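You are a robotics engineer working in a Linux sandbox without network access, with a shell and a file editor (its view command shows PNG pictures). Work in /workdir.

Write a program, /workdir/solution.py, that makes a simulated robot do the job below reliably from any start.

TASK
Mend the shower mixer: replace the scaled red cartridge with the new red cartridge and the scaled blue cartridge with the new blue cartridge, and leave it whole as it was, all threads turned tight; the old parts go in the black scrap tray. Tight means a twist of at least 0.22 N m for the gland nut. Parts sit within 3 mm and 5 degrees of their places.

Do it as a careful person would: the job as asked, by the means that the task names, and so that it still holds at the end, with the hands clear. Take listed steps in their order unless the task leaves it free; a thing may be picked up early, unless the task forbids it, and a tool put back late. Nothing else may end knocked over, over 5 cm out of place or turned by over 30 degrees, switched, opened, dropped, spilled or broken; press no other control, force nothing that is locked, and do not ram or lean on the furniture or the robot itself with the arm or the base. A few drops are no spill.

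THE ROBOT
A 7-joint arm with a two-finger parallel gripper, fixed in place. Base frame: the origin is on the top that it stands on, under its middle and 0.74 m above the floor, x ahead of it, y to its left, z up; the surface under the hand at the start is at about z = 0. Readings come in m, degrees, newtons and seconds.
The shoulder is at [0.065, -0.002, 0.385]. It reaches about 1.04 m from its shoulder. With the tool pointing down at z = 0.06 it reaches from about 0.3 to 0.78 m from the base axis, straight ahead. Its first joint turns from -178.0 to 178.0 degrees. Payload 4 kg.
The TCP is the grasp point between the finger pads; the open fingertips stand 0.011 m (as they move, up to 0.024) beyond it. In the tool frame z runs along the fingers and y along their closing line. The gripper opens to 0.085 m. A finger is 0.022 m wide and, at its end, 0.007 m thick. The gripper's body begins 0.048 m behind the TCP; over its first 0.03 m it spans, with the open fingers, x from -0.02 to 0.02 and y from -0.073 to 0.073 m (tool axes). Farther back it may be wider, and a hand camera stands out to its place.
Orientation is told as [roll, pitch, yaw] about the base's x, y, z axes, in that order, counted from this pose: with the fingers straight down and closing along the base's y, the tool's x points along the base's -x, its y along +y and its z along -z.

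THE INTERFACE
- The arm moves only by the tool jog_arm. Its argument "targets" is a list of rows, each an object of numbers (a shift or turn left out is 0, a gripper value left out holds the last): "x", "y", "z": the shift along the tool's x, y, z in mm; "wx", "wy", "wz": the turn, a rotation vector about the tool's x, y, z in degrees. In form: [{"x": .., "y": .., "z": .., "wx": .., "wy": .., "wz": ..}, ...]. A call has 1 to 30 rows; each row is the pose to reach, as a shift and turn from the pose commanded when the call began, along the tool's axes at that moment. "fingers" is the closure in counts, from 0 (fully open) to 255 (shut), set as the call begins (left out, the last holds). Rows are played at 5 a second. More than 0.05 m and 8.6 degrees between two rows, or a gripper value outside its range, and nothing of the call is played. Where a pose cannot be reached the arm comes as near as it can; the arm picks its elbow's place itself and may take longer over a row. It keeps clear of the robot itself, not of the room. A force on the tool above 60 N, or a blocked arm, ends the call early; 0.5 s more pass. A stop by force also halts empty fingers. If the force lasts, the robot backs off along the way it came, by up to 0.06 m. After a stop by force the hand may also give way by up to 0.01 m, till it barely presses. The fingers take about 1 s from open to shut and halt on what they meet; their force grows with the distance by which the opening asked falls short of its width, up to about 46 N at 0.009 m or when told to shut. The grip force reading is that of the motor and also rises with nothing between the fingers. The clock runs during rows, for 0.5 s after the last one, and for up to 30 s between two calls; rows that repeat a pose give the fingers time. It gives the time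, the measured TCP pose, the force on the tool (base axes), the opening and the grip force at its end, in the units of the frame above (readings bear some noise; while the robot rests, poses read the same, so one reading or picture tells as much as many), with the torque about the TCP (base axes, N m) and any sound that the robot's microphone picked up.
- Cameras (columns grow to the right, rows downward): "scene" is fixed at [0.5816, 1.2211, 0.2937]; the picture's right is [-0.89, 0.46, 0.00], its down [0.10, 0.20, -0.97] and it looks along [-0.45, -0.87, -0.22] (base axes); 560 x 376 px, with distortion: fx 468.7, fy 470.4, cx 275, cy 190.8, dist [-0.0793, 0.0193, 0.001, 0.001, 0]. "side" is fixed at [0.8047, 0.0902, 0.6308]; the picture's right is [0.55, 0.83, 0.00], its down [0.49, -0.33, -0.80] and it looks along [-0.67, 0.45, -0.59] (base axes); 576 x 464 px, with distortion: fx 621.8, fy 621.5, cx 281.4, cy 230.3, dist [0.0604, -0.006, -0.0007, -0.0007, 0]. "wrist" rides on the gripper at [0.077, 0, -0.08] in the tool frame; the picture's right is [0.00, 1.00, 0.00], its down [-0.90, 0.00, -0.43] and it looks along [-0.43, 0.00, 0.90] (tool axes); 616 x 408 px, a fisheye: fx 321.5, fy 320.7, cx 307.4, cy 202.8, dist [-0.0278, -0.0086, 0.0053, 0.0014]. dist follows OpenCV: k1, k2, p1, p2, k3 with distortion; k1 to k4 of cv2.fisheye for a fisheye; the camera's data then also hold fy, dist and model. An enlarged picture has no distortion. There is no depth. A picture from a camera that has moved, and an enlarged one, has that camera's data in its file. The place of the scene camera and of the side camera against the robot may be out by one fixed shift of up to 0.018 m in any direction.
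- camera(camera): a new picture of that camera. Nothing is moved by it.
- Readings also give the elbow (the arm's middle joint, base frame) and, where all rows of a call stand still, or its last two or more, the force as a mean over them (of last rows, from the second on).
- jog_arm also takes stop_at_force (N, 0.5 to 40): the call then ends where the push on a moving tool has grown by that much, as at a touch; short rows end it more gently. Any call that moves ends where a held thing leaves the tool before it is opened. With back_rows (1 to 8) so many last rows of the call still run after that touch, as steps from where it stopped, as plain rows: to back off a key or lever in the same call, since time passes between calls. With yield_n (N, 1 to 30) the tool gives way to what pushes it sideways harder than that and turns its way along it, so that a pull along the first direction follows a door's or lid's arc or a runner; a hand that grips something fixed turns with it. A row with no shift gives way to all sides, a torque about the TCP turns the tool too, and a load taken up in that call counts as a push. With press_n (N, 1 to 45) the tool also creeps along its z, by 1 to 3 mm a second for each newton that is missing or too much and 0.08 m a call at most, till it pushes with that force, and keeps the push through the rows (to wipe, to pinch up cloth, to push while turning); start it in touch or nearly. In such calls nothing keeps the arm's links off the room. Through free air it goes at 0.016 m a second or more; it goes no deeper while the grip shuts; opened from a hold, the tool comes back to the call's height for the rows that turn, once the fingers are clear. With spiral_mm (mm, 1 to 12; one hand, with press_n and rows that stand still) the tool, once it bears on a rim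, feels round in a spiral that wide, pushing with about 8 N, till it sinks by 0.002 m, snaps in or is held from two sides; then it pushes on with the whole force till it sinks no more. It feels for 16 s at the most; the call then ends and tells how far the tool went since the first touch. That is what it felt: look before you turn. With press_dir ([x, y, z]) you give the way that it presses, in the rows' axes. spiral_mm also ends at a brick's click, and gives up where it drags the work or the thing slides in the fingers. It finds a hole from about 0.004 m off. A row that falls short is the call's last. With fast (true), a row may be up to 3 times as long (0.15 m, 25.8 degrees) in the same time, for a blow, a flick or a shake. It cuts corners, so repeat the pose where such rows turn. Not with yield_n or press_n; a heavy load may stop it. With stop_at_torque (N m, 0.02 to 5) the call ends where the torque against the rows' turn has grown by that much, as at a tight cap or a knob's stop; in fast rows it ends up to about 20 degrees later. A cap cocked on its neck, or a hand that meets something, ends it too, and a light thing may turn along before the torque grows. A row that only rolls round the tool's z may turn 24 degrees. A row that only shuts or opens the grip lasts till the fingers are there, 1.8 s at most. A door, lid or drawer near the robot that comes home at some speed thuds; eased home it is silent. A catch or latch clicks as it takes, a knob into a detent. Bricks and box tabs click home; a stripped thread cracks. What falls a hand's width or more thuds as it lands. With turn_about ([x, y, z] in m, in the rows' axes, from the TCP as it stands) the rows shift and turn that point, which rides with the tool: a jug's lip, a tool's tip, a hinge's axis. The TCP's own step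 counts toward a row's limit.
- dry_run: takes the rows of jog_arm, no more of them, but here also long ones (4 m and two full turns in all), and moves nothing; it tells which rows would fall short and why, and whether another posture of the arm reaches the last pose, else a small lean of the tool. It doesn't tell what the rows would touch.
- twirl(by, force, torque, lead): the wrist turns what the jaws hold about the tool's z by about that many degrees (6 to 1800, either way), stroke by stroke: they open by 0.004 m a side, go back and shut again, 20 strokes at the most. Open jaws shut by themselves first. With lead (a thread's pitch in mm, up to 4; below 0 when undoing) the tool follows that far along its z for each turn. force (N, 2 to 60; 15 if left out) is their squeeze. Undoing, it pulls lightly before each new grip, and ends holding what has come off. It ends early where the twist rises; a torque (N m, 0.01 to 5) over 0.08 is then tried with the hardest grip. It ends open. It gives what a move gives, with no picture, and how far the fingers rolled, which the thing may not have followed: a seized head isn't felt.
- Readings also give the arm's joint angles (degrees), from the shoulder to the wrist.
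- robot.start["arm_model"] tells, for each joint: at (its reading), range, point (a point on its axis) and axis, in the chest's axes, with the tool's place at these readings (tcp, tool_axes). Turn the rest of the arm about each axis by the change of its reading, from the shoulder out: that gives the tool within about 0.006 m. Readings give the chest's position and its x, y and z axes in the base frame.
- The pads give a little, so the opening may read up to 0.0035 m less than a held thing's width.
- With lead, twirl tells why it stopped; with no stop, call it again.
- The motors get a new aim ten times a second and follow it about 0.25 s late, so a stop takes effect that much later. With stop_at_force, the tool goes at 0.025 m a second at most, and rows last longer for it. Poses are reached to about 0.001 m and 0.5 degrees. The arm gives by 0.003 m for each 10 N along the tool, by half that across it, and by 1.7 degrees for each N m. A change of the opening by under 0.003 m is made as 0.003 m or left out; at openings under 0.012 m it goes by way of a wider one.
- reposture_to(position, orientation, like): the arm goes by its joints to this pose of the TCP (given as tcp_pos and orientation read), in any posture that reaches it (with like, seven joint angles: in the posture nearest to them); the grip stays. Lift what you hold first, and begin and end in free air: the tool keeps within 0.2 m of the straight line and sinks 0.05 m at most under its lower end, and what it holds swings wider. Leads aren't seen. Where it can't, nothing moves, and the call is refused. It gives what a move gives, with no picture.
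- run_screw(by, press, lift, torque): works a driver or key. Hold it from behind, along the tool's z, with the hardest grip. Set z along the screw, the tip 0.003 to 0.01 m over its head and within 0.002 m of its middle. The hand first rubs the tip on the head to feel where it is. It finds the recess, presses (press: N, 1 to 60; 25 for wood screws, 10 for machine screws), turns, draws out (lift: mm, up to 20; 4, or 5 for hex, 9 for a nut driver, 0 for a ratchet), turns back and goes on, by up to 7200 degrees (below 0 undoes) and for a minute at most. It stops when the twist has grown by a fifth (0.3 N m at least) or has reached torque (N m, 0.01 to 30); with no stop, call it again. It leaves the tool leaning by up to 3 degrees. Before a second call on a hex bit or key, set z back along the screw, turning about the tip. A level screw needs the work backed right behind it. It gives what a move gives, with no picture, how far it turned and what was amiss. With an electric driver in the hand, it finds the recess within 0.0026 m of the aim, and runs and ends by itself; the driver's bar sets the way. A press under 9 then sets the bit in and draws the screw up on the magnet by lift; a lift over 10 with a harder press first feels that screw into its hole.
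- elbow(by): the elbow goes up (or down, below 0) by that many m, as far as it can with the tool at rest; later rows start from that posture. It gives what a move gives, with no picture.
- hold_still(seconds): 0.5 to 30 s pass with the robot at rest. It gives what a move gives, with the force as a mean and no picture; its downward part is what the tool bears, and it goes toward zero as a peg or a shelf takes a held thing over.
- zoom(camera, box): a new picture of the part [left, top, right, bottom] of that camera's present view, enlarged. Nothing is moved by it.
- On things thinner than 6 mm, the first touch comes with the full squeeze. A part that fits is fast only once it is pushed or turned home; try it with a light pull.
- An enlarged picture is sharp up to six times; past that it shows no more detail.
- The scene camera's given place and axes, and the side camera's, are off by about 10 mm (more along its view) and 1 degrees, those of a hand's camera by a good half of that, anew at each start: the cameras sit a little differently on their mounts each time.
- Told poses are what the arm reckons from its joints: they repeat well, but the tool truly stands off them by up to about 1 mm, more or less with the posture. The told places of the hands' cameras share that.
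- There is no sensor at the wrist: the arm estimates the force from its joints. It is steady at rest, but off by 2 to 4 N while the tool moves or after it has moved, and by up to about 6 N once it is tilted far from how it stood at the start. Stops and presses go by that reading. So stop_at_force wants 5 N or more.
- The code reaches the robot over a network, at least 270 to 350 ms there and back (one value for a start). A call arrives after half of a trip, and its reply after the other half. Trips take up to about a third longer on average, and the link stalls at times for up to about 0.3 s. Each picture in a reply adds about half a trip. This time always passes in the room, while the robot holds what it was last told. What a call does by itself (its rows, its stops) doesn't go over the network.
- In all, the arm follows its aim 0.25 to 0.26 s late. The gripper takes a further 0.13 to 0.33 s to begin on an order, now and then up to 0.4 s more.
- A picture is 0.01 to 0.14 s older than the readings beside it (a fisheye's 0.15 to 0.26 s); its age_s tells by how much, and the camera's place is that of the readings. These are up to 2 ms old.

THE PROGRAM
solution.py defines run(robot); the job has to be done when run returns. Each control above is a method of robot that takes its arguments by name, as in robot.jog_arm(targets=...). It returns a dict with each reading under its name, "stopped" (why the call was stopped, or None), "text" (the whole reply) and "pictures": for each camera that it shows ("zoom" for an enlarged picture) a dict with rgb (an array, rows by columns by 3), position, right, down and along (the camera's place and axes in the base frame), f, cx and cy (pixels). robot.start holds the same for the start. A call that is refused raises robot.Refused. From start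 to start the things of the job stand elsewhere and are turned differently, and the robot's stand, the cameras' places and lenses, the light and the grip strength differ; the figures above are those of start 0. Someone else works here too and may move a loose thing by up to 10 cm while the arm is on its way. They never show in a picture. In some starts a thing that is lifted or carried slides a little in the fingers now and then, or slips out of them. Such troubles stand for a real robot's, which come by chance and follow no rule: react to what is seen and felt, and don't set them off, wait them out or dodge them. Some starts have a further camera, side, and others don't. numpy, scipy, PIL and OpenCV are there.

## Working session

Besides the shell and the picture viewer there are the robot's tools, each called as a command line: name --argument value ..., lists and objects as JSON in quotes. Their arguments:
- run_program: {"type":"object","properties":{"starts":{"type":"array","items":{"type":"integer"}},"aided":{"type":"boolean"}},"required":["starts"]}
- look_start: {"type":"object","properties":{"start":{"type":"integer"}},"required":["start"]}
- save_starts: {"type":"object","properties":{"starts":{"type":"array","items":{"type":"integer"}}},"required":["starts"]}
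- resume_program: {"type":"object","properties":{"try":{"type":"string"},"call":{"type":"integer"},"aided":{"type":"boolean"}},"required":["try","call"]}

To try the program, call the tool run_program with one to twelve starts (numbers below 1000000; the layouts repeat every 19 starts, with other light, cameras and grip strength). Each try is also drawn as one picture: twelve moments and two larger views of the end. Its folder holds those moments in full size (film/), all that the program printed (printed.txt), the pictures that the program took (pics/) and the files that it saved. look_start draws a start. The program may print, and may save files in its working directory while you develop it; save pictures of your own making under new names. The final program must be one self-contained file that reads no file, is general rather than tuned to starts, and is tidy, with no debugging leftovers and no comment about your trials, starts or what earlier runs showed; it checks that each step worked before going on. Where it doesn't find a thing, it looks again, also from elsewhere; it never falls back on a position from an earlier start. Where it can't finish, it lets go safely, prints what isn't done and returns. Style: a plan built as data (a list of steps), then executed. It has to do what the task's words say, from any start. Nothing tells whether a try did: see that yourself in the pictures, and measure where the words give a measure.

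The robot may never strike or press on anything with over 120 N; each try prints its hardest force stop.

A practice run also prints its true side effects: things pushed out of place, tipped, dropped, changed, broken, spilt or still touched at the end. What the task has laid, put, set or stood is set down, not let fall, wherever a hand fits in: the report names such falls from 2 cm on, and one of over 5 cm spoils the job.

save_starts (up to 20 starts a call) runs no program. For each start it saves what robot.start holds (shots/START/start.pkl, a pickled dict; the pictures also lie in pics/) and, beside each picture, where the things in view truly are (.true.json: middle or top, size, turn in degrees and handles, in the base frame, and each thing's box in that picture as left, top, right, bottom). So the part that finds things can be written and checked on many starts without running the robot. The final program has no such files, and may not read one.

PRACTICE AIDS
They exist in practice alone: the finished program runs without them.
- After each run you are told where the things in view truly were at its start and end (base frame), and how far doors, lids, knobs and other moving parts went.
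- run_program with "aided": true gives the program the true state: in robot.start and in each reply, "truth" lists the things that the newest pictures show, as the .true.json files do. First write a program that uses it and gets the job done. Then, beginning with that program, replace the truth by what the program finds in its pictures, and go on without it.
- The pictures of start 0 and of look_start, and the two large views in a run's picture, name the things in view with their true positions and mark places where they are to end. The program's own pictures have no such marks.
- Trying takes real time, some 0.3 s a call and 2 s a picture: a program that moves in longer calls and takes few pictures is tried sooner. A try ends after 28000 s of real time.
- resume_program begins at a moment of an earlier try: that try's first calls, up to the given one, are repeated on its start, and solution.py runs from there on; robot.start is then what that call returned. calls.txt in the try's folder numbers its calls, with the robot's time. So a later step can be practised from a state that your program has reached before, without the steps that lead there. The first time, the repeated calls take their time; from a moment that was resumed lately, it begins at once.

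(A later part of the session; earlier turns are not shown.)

View /workdir/tmp/m.png

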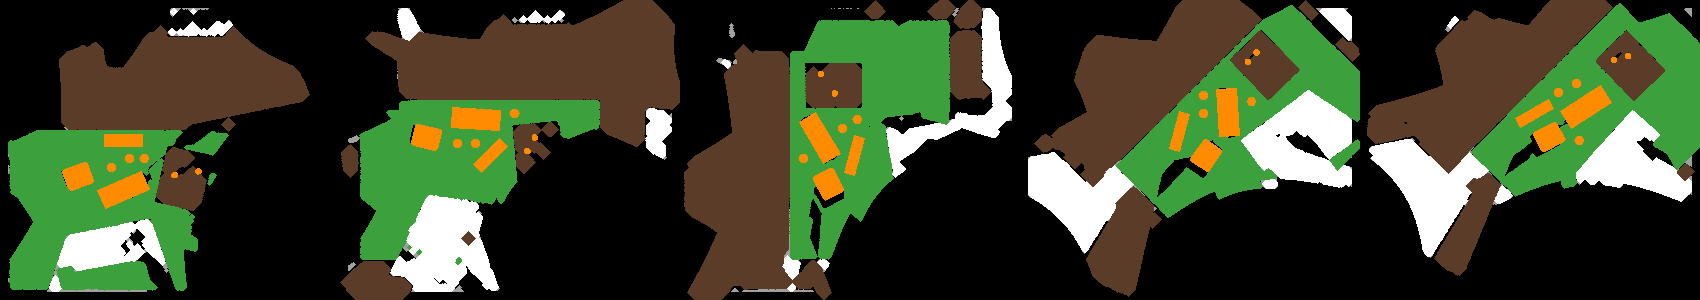

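```bash
cd /workdir && ls -la . src runs && wc -l src/*.py && cat src/a_geom.py src/b_arm.py
```

```text
.:
total 84
drwxr-xr-x  8 agent agent  4096 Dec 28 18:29 .
drwxr-xr-x 22 root  root   4096 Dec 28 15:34 ..
-rw-r--r--  1 agent agent  1928 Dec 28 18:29 dev.py
-rw-r--r--  1 agent agent  3881 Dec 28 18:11 dims.py
-rw-r--r--  1 agent agent  3659 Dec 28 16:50 lib0.py
-rw-r--r--  1 agent agent   797 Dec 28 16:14 mont.py
drwxr-xr-x  2 agent agent  4096 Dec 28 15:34 pics
-rw-r--r--  1 agent agent   823 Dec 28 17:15 rec.py
drwxr-xr-x 18 agent agent  4096 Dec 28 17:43 runs
drwxr-xr-x 31 agent agent  4096 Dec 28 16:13 shots
-rw-r--r--  1 agent agent 12896 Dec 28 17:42 solution.py
drwxr-xr-x  2 agent agent  4096 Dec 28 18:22 src
drwxr-xr-x  3 agent agent  4096 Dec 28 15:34 start0
-rw-r--r--  1 agent agent   874 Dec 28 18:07 t1.py
-rw-r--r--  1 agent agent  3312 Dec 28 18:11 t2.py
-rw-r--r--  1 agent agent  1189 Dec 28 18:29 t3.py
-rw-r--r--  1 agent agent   798 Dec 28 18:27 t4.py
drwxr-xr-x  2 agent agent  4096 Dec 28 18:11 tmp

runs:
total 72
drwxr-xr-x 18 agent agent 4096 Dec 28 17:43 .
drwxr-xr-x  8 agent agent 4096 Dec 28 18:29 ..
drwxr-xr-x  4 agent agent 4096 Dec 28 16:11 002_start0
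drwxr-xr-x  4 agent agent 4096 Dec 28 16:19 004_start0
drwxr-xr-x  4 agent agent 4096 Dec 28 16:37 005_start0
drwxr-xr-x  4 agent agent 4096 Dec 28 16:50 006_start0
drwxr-xr-x  4 agent agent 4096 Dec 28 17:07 007_start0
drwxr-xr-x  4 agent agent 4096 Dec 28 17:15 008_start0
drwxr-xr-x  4 agent agent 4096 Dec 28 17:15 008_start1
drwxr-xr-x  4 agent agent 4096 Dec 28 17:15 008_start2
drwxr-xr-x  4 agent agent 4096 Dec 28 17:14 008_start3
drwxr-xr-x  4 agent agent 4096 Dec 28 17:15 008_start4
drwxr-xr-x  4 agent agent 4096 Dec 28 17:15 008_start8
drwxr-xr-x  4 agent agent 4096 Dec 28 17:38 009_start12
drwxr-xr-x  4 agent agent 4096 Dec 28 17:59 010_start15
drwxr-xr-x  4 agent agent 4096 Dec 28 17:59 010_start17
drwxr-xr-x  4 agent agent 4096 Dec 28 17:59 010_start7
drwxr-xr-x  4 agent agent 4096 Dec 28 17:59 010_start9

src:
total 72
drwxr-xr-x 2 agent agent  4096 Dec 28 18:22 .
drwxr-xr-x 8 agent agent  4096 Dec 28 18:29 ..
-rw-r--r-- 1 agent agent  2051 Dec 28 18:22 a_geom.py
-rw-r--r-- 1 agent agent  5479 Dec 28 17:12 b_arm.py
-rw-r--r-- 1 agent agent 15527 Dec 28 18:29 c_vision.py
-rw-r--r-- 1 agent agent  4571 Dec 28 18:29 d_things.py
-rw-r--r-- 1 agent agent 15816 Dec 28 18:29 e_scene.py
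-rw-r--r-- 1 agent agent  4889 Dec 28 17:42 x_exp.py
-rw-r--r-- 1 agent agent   717 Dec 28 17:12 z_dev.py
   92 src/a_geom.py
  132 src/b_arm.py
  302 src/c_vision.py
  111 src/d_things.py
  281 src/e_scene.py
   67 src/x_exp.py
   19 src/z_dev.py
 1004 total
import copy

import cv2
import numpy as np
from scipy import ndimage
from scipy.optimize import least_squares
from scipy.spatial.transform import Rotation

# ---------------------------------------------------------------- geometry

UP = np.array([0.0, 0.0, 1.0])


def unit(v):
    v = np.asarray(v, float)
    return v / np.maximum(np.linalg.norm(v, axis=-1, keepdims=True), 1e-12)


def shift(x=0.0, y=0.0, z=0.0):
    pose = np.eye(4)
    pose[:3, 3] = x, y, z
    return pose


def turn(x=0.0, y=0.0, z=0.0):
    """The pose that turns by a rotation vector in degrees."""
    pose = np.eye(4)
    pose[:3, :3] = cv2.Rodrigues(np.radians([float(x), float(y), float(z)]))[0]
    return pose


def inverse(pose):
    out = np.eye(4)
    out[:3, :3] = pose[:3, :3].T
    out[:3, 3] = -pose[:3, :3].T @ pose[:3, 3]
    return out


def apply(pose, points):
    return np.asarray(points, float) @ pose[:3, :3].T + pose[:3, 3]


def rotvec(pose):
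    return Rotation.from_matrix(pose[:3, :3]).as_rotvec(degrees=True)


def twist(six):
    """The pose for a shift in m and a turn in degrees."""
    return shift(*six[:3]) @ turn(*six[3:])


def untwist(pose):
    return np.r_[pose[:3, 3], rotvec(pose)]


def heading(v):
    return float(np.degrees(np.arctan2(v[1], v[0])))


def direction(degrees):
    return np.array([np.cos(np.radians(degrees)), np.sin(np.radians(degrees)), 0.0])


def wrap(degrees, period=360.0):
    return (degrees + period / 2) % period - period / 2


def angle(a, b):
    return float(np.degrees(np.arccos(np.clip(unit(a) @ unit(b), -1, 1))))


def distance(a, b):
    return float(np.linalg.norm(a[:3, 3] - b[:3, 3]))


def raised(pose, by):
    return shift(z=by) @ pose


def at_height(pose, z):
    return raised(pose, z - pose[2, 3])


def standing(x, y, z=0.0, yaw=0.0):
    return shift(x, y, z) @ turn(z=yaw)


def hand_pose(point, yaw, lean=0.0):
    """Fingers down at a point with the camera towards yaw; they lean towards the camera's side."""
    return shift(*point) @ turn(z=yaw) @ turn(x=180) @ turn(y=lean)


# ---------------------------------------------------------------- the arm

SHOULDER = np.array([0.06, 0.0, 0.385])
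UPPER_ARM, FOREARM, WRIST_TO_TCP = 0.4208, 0.3143, 0.3095
FULL_OPENING = 0.085


class Trouble(Exception):
    """A step did not work out as planned."""


def azimuth(point):
    return heading(np.asarray(point)[:2] - SHOULDER[:2])


def posture(pose):
    """For the elbow-up posture: the stretch in m, the wrist's bend and the last joint's angle."""
    along = pose[:3, 2]
    reach = pose[:3, 3] - WRIST_TO_TCP * along - SHOULDER
    stretch = np.linalg.norm(reach)
    line = reach / stretch
    above = unit(UP - line * line[2])
    cosine = np.clip((FOREARM ** 2 + stretch ** 2 - UPPER_ARM ** 2) / (2 * FOREARM * stretch), -1, 1)
    forearm = cosine * line - np.sqrt(1 - cosine ** 2) * above
    hinge = unit(np.cross(forearm, along))
    roll = np.degrees(np.arctan2(hinge @ pose[:3, 0], -hinge @ pose[:3, 1]))
    return stretch, angle(forearm, along), roll


def reachable(pose, roll_limit=155):
    stretch, bend, roll = posture(pose)
    wrist = pose[:3, 3] - WRIST_TO_TCP * pose[:3, 2]
    return (0.265 < stretch < 0.731 and 14 < bend < 110 and abs(roll) < roll_limit
            and np.linalg.norm(wrist[:2] - SHOULDER[:2]) > 0.24)


def finger_reach(opening):
    """How far the fingertips stand beyond the TCP."""
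    link, shut = 0.0574, -0.101
    sine = shut + opening / 2 / link
    return 0.024 + link * (np.sqrt(1 - sine ** 2) - np.sqrt(1 - shut ** 2))


def glide(start, end, step=0.045, degrees=13.0):
    """Poses along a straight line that ease in and out, and turn the way the last joint allows."""
    roll0, roll1 = posture(start)[2], posture(end)[2]
    swing = rotvec(inverse(start @ turn(z=roll0)) @ end @ turn(z=roll1))
    bend = np.linalg.norm(swing) + abs(roll1 - roll0)
    if np.linalg.norm(rotvec(inverse(start) @ end)) < 12:
        roll0 = roll1 = 0.0
        swing = rotvec(inverse(start) @ end)
        bend = np.linalg.norm(swing)
    count = int(np.ceil(max(distance(start, end) / step, bend / degrees, 1e-6)))
    weights = np.array([1.0]) if count < 2 else np.r_[0.5, np.ones(count - 1), 0.5]
    poses = []
    for s in np.cumsum(weights) / weights.sum():
        pose = start @ turn(z=roll0) @ turn(*(swing * s)) @ turn(z=-(roll0 + s * (roll1 - roll0)))
        pose[:3, 3] = start[:3, 3] + s * (end[:3, 3] - start[:3, 3])
        poses.append(pose)
    return poses


class Arm:
    """Moves the robot by poses in the base frame and keeps track of the commanded pose."""

    def __init__(self, robot):
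        self.robot = robot
        self.read(robot.start)
        self.aim = self.pose.copy()

    def read(self, reply):
        self.reply = reply
        self.pose = shift(*reply["tcp_pos"])
        self.pose[:3, :3] = (Rotation.from_euler("xyz", reply["orientation"], degrees=True).as_matrix()
                             @ np.diag([-1.0, 1.0, -1.0]))
        self.gap = reply["finger_gap"]
        self.force = np.array(reply.get("mean force", reply["force"]))
        self.torque = np.array(reply["torque"])
        self.heard = str(reply.get("heard", ""))

    def play(self, poses, **options):
        """Runs through the poses; tells whether a force or a twist stopped the arm on the way."""
        for first in range(0, len(poses), 30):
            start, chunk = self.aim, poses[first:first + 30]
            rows = []
            for pose in chunk:
                step = inverse(start) @ pose
                values = np.r_[step[:3, 3] * 1000, rotvec(step)]
                rows.append(dict(zip(("x", "y", "z", "wx", "wy", "wz"), map(float, values))))
            self.read(self.robot.jog_arm(targets=rows, **options))
            if "out of reach" in self.reply["text"]:
                self.aim = self.pose.copy()
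                raise Trouble("a pose was out of reach")
            if self.reply["stopped"]:
                self.aim = self.nearest([start] + chunk)
                return True
            self.aim = self.pose.copy() if "press_n" in options else chunk[-1]
        return False

    def nearest(self, poses):
        """The pose on a path that lies closest to where the tool has stopped."""
        def offset(a, b):
            step = inverse(a) @ b
            return np.r_[step[:3, 3], rotvec(step) * 0.002]

        best = None
        for a, b in zip(poses, poses[1:]):
            line, here = offset(a, b), offset(a, self.pose)
            s = np.clip(line @ here / max(line @ line, 1e-12), 0, 1)
            miss = np.linalg.norm(here - s * line)
            if best is None or miss < best[0]:
                best = miss, a @ shift(*(s * line[:3])) @ turn(*(s * line[3:] / 0.002))
        return best[1] if best[0] < 0.004 else self.pose.copy()

    def move(self, *goals, step=0.045):
        """Through free air along straight lines."""
        poses, here = [], self.aim
        for goal in goals:
            if poses:
                poses.append(here)
            poses += glide(here, goal, step)
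            here = goal
        if self.play(poses, fast=True):
            raise Trouble("the arm met something: " + str(self.reply["stopped"]))
        error = inverse(self.aim) @ self.pose
        self.aim = self.aim @ shift(*(0.3 * error[:3, 3])) @ turn(*(0.3 * rotvec(error)))

    def grip(self, opening):
        counts = int(np.clip(round(255 * (1 - opening / FULL_OPENING)), 0, 255))
        self.read(self.robot.jog_arm(targets=[{}], fingers=counts))
```

```bash
cd /workdir && cat src/c_vision.py
```

```text
# ---------------------------------------------------------------- shapes and pictures

PLAIN, RED, BLUE, BRASS, DARK = range(5)


def polygon(corners, radius=1.0, start=0.0):
    angles = np.radians(start + np.arange(corners) * 360 / corners)
    return radius * np.c_[np.cos(angles), np.sin(angles)]


def rectangle(length, width, corner=0.0):
    centres = np.array([[1, 1], [-1, 1], [-1, -1], [1, -1]]) * (np.array([length, width]) / 2 - corner)
    arcs = [polygon(12, corner, 90 * k)[:4 if corner else 1] + centre for k, centre in enumerate(centres)]
    return np.vstack(arcs)


CIRCLE = polygon(32)


def level(outline, z):
    return np.c_[outline, np.full(len(outline), z)]


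class Solid:
    """A convex body through a stack of outlines, with sample points along its edges."""

    def __init__(self, levels, paint=PLAIN, pose=np.eye(4), spacing=0.002, rims=None):
        rings = apply(pose, np.array(levels))
        ahead = np.roll(rings, -1, axis=1)
        count, flat = rings.shape[1], len(rings) == 1
        top = np.broadcast_to(pose[:3, 2], (1, count, 3))
        sides = unit(np.cross(ahead[:-1] - rings[:-1], rings[1:] - rings[:-1]))
        faces = np.concatenate([top if flat else -top, sides, top])
        self.corners = rings.reshape(-1, 3)
        normals = np.vstack([faces[0, :1], sides.reshape(-1, 3), faces[-1, :1]])
        self.planes = None if flat else np.c_[normals, -(self.corners @ normals.T).max(axis=0)]
        edges = []
        for j, k in np.ndindex(len(rings), count):
            if rims is None or j in rims:
                outward = np.cross(ahead[j, k] - rings[j, k], top[0, 0]) if flat else faces[j, k] + faces[j + 1, k]
                edges.append((rings[j, k], ahead[j, k], faces[j, k], faces[j + 1, k], outward, 0))
            if j + 1 < len(rings):
                one, other = sides[j, k - 1], sides[j, k]
                edges.append((rings[j, k], rings[j + 1, k], one, other, one + other, count > 8))
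        samples = []
        for a, b, one, other, outward, smooth in edges:
            pieces = max(1, round(np.linalg.norm(b - a) / spacing))
            samples += [np.r_[a + (b - a) * (i + 0.5) / pieces, unit(b - a), one, other, unit(outward),
                              smooth, paint, flat] for i in range(pieces)]
        self.samples = np.array(samples)

    def moved(self, pose):
        other = copy.copy(self)
        other.corners = apply(pose, self.corners)
        other.samples = self.samples.copy()
        other.samples[:, :15] = (self.samples[:, :15].reshape(-1, 3) @ pose[:3, :3].T).reshape(-1, 15)
        other.samples[:, :3] += pose[:3, 3]
        other.planes = None if self.planes is None else self.planes @ inverse(pose)
        return other

    def hides(self, points, eye):
        near = points @ self.planes[:, :3].T + self.planes[:, 3] + 0.0003
        far = self.planes[:, :3] @ eye + self.planes[:, 3] + 0.0003
        crossing = near / np.where(near == far, 1e-12, near - far)
        enter = np.where(near > 0, crossing, 0).max(axis=1)
        leave = np.where(far > 0, crossing, 1).min(axis=1)
        return (enter < leave) & ~((near > 0) & (far > 0)).any(axis=1)


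def lathe(profile, paint=PLAIN, pose=np.eye(4), **options):
    """A round solid from (radius, height) pairs; one pair alone makes a flat spot."""
    return Solid([level(CIRCLE * radius, z) for radius, z in profile], paint, pose, **options)


def prism(outline, bottom, top, paint=PLAIN, **options):
    return Solid([level(outline, bottom), level(outline, top)], paint, **options)


class Shape:
    def __init__(self, *solids):
        self.pieces = solids
        self.solids = [solid for solid in solids if solid.planes is not None]
        self.samples = np.vstack([solid.samples for solid in solids])
        self.corners = np.vstack([solid.corners for solid in self.solids])

    def hides(self, pose, points, eye):
        """Which of the points this shape, at this pose, hides from the eye."""
        points, eye = apply(inverse(pose), points), apply(inverse(pose), eye)
        hidden = np.zeros(len(points), bool)
        rays = unit(points - eye)
        for solid in self.solids:
            middle = solid.corners.mean(axis=0)
            size = np.linalg.norm(solid.corners - middle, axis=1).max()
            close = ~hidden & (np.linalg.norm(np.cross(rays, middle - eye), axis=1) < size)
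            if close.any():
                hidden[close] = solid.hides(points[close], eye)
        return hidden


def finger_hulls(gap):
    """Convex point sets, in the tool frame, that wrap the fingers and their links."""
    tip, pad = finger_reach(gap), gap / 2
    parts = [[(0.0118, pad - 0.0004, tip + 0.001), (0.0118, pad + 0.008, tip + 0.001),
              (0.0118, pad + 0.0145, tip - 0.018), (0.0118, pad - 0.0004, tip - 0.05),
              (0.0118, pad + 0.018, tip - 0.05)],
             [(0.02, pad + 0.001, tip - 0.039), (0.02, pad + 0.03, tip - 0.038), (0.02, pad + 0.032, tip - 0.05),
              (0.02, 0.005, -0.075), (0.02, 0.074, -0.075)]]
    return [np.array([(x * front, y * side, z) for x, y, z in part for front in (-1, 1)])
            for part in parts for side in (-1, 1)]


class Mount:
    """How the wrist camera truly sits, against the place that the robot tells."""

    def __init__(self):
        self.error = np.eye(4)


class View:
    """A wrist picture with its camera, its colour layers and the part of it that the hand leaves clear."""

    def __init__(self, picture, hand, gap, mount):
        self.hand, self.gap, self.mount = hand, gap, mount
        self.told = shift(*picture["position"])
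        self.told[:3, :3] = Rotation.from_matrix(
            np.column_stack([picture[axis] for axis in ("right", "down", "along")])).as_matrix()
        self.focal = np.array([picture["f"], picture.get("fy", picture["f"])])
        self.centre = np.array([picture["cx"], picture["cy"]])
        self.lens = np.array(picture["dist"], float) if picture.get("model") == "fisheye" else None
        rgb = cv2.GaussianBlur(picture["rgb"].astype(np.float32), (0, 0), 0.6)
        r, g, b = np.moveaxis(rgb, 2, 0)
        self.rgb = rgb
        self.tints = np.dstack([np.minimum(r - g, r - 2 * g + b) / (r + 20), np.minimum(b - g, b - r) / (b + 20),
                                (np.minimum(r, g) - b) / (g + 20), -np.log(rgb.max(axis=2) + 10)])
        self.grain = float(np.median(np.linalg.norm(rgb[:, 2:] - rgb[:, :-2], axis=2)))
        self.mask_hand()

    def mask_hand(self):
        pixels = np.dstack(np.indices(self.rgb.shape[:2])[::-1])
        clear = (self.rays(pixels) @ self.pose[:3, 2] > 0.5).astype(np.uint8)
        for hull in finger_hulls(self.gap):
            mixed = np.vstack([(s * hull[:, None] + (1 - s) * hull[None]).reshape(-1, 3) for s in (0, 0.25, 0.5)])
            cover = cv2.convexHull(self.project(apply(self.hand, mixed)).round().astype(np.int32))
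            cv2.fillConvexPoly(clear, cover, 0)
        self.clear = ndimage.binary_erosion(clear, iterations=2)

    @property
    def pose(self):
        return self.told @ self.mount.error

    @property
    def eye(self):
        return self.pose[:3, 3]

    def bent(self, theta):
        return theta * np.polyval(np.r_[self.lens[::-1], 1.0], theta ** 2)

    def project(self, points):
        local = apply(inverse(self.pose), points)
        side = np.maximum(np.linalg.norm(local[..., :2], axis=-1), 1e-9)
        theta = np.minimum(np.arctan2(side, local[..., 2]), 1.4)
        radius = np.tan(theta) if self.lens is None else self.bent(theta)
        return local[..., :2] * (radius / side)[..., None] * self.focal + self.centre

    def rays(self, pixels):
        flat = (np.asarray(pixels, float) - self.centre) / self.focal
        radius = np.maximum(np.linalg.norm(flat, axis=-1), 1e-9)
        table = np.linspace(0, 1.4, 300)
        theta = np.arctan(radius) if self.lens is None else np.interp(radius, self.bent(table), table)
        local = np.concatenate([flat * (np.sin(theta) / radius)[..., None], np.cos(theta)[..., None]], axis=-1)
        return local @ self.pose[:3, :3].T

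    def ground(self, pixels, z):
        """Where the rays through these pixels come down to a height."""
        rays = self.rays(pixels)
        return self.eye + rays * ((z - self.eye[2]) / np.minimum(rays[..., 2:], -0.05))

    def shows(self, pixels):
        height, width = self.clear.shape
        pixels = np.round(pixels).astype(int)
        return self.clear[np.clip(pixels[..., 1], 0, height - 1), np.clip(pixels[..., 0], 0, width - 1)]

    def blobs(self, mask):
        """The middle and the solid angle of each patch of a mask."""
        _, _, stats, middles = cv2.connectedComponentsWithStats((mask & self.clear).astype(np.uint8))
        return [(middle, area / self.focal.prod()) for middle, area in zip(middles[1:], stats[1:, 4]) if area >= 8]

    @staticmethod
    def sample(layer, pixels):
        grid = pixels.astype(np.float32).reshape(len(pixels), -1, 2)
        values = cv2.remap(layer, grid, None, cv2.INTER_LINEAR, borderMode=cv2.BORDER_REPLICATE)
        return values.reshape(pixels.shape[:-1] + layer.shape[2:])

    def contrast(self, pixels, normals, paints, width):
        """For edges by places: the step in colour across each, and how well it suits the paint inside."""
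        across = width * normals[:, None]
        inner, outer = self.sample(self.rgb, pixels - across), self.sample(self.rgb, pixels + across)
        step = np.linalg.norm(inner - outer, axis=-1)
        suits = np.clip((step - 1.5 * self.grain) / (0.015 * (inner + outer).sum(axis=-1) + 4), 0, 1)
        layer = np.maximum(paints - 1, 0)[:, None, None]
        inner, outer = (np.take_along_axis(self.sample(self.tints, pixels + side * 1.3 * across), layer, 2)[..., 0]
                        for side in (-1, 1))
        coloured = np.clip((inner - outer) / 0.12, 0, 1) * np.clip((inner - 0.03) / 0.09, 0, 1)
        gates = [1.0, coloured, coloured, np.clip((inner - 0.2) / 0.3, 0.1, 1), np.clip((inner - outer) / 0.25, 0, 1)]
        return step, suits * np.choose(paints[:, None], gates) * self.shows(pixels)


class Outline:
    """The edges of a shape at a pose that a view can show, and how they move with the pose."""

    def __init__(self, view, shape, pose, frame, others=()):
        samples = shape.samples
        sight = apply(inverse(pose), view.eye) - samples[:, :3]
        one, other = ((sight * samples[:, k:k + 3]).sum(axis=1) > 0 for k in (6, 9))
        border = (one != other) | ((samples[:, 17] > 0) & one)
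        keep = border | (one & (samples[:, 15] == 0) & ~np.isin(samples[:, 16], (RED, BLUE, DARK)))
        self.facing = keep.sum()
        keep[keep] = view.shows(view.project(apply(pose, samples[keep, :3])))
        for body, place in [(shape, pose)] + [(thing.shape, thing.pose) for thing in others]:
            keep[keep] = ~body.hides(place, apply(pose, samples[keep, :3]), view.eye)
        samples = samples[keep]
        points = apply(pose, samples[:, :3])
        self.view, self.index, self.paints = view, np.flatnonzero(keep), samples[:, 16].astype(int)
        self.pixels = view.project(points)
        slopes = np.stack([view.project(points + 1e-4 * axis) - self.pixels for axis in np.eye(3)], axis=2) / 1e-4
        along, outward = (np.einsum("nij,nj->ni", slopes, samples[:, k:k + 3] @ pose[:3, :3].T) for k in (3, 12))
        self.normals = unit(along[:, ::-1] * [1, -1])
        self.normals *= np.where((self.normals * outward).sum(axis=1) < 0, -1, 1)[:, None]
        swings = np.radians(np.cross(frame[:3, :3].T[None], (points - frame[:3, 3])[:, None])).transpose(0, 2, 1)
        self.motion = np.concatenate([slopes @ frame[:3, :3], slopes @ swings], axis=2)

    def __len__(self):
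        return len(self.pixels)

    def scan(self, steps, width):
        """For each small change of the pose, how well some of the edges then lie on the picture's."""
        some = np.linspace(0, len(self) - 1, min(len(self), 150)).astype(int)
        pixels = self.pixels[some, None] + np.einsum("nij,mj->nmi", self.motion[some], steps)
        return self.view.contrast(pixels, self.normals[some], self.paints[some], width)[1].mean(axis=0)

    def match(self, reach):
        """For each edge: how far out the picture's edge lies, and how clear it is."""
        offsets = np.arange(-reach - 0.5, reach + 0.6, 0.5)
        pixels = self.pixels[:, None] + offsets[:, None] * self.normals[:, None]
        step, suits = self.view.contrast(pixels, self.normals, self.paints, 1.0)
        before, here, after = step[:, :-2], step[:, 1:-1], step[:, 2:]
        suits = suits[:, 1:-1] * ((here >= before) & (here > after))
        best = (suits * here ** 0.3 / (1 + (offsets[1:-1] / reach) ** 2)).argmax(axis=1)
        before, here, after, suits = (a[np.arange(len(self)), best] for a in (before, here, after, suits))
        between = np.clip((after - before) / np.maximum(2 * here - before - after, 1e-6) / 4, -0.25, 0.25)
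        return offsets[best + 1] + between, suits


class Fit:
    """The pose near a guess that lays a shape's edges on those in the views.

    The pose may change along and about the frame's axes by about the spread (m and degrees)."""

    def __init__(self, shape, pose, frame, spread, views, others=(), reaches=(5, 3, 2, 2)):
        self.pose, self.score, self.count, self.certainty = pose, 0.0, 0, np.zeros((6, 6))
        prior = np.diag(1 / np.maximum(spread, 1e-7) ** 2)
        change = np.zeros(6)
        for reach in reaches:
            outlines = [Outline(view, shape, self.pose, frame, others) for view in views]
            outlines = [outline for outline in outlines if len(outline) >= 10]
            if not outlines:
                self.score = 0.0
                return
            misses, suits = np.hstack([outline.match(reach) for outline in outlines])
            slopes = np.vstack([np.einsum("ni,nij->nj", o.normals, o.motion) for o in outlines])
            step = np.zeros(6)
            for softness in (0.6, 0.35, 0.25, 0.25):
                weights = suits / (1 + ((misses - slopes @ step) / (softness * reach)) ** 2) ** 2
                self.certainty = slopes.T * weights @ slopes
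                step = np.linalg.solve(self.certainty + prior, slopes.T @ (weights * misses) - prior @ change)
            change += step
            self.pose = frame @ twist(change) @ inverse(frame) @ pose
            self.count = len(misses)
            self.score = float((suits * np.exp(-(misses - slopes @ step) ** 2 / 2)).mean())

    @property
    def good(self):
        return self.score > 0.4 and self.count >= 40


def search(shape, guesses, span, view, others=(), keep=3, plane=np.eye(4)):
    """Slides each guessed pose by up to span along a plane's x and y, and gives the likeliest places."""
    found = []
    for pose in guesses:
        outline = Outline(view, shape, pose, plane, others)
        if len(outline) < 10:
            continue
        pixel = 1 / np.linalg.norm(outline.motion[:, :, :2], axis=1).max(axis=1).mean()
        width = max(1.2, span / pixel / 14)
        count = int(span / (1.3 * width * pixel)) + 1
        line = np.arange(-count, count + 1) * 1.3 * width * pixel
        steps = np.array([(x, y, 0, 0, 0, 0) for x in line for y in line])
        scores = outline.scan(steps, width)
        found.append((scores.max(), shift(*plane[:3, :3] @ steps[scores.argmax(), :3]) @ pose))
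    return [pose for _, pose in sorted(found, key=lambda pair: -pair[0])[:keep]]
```

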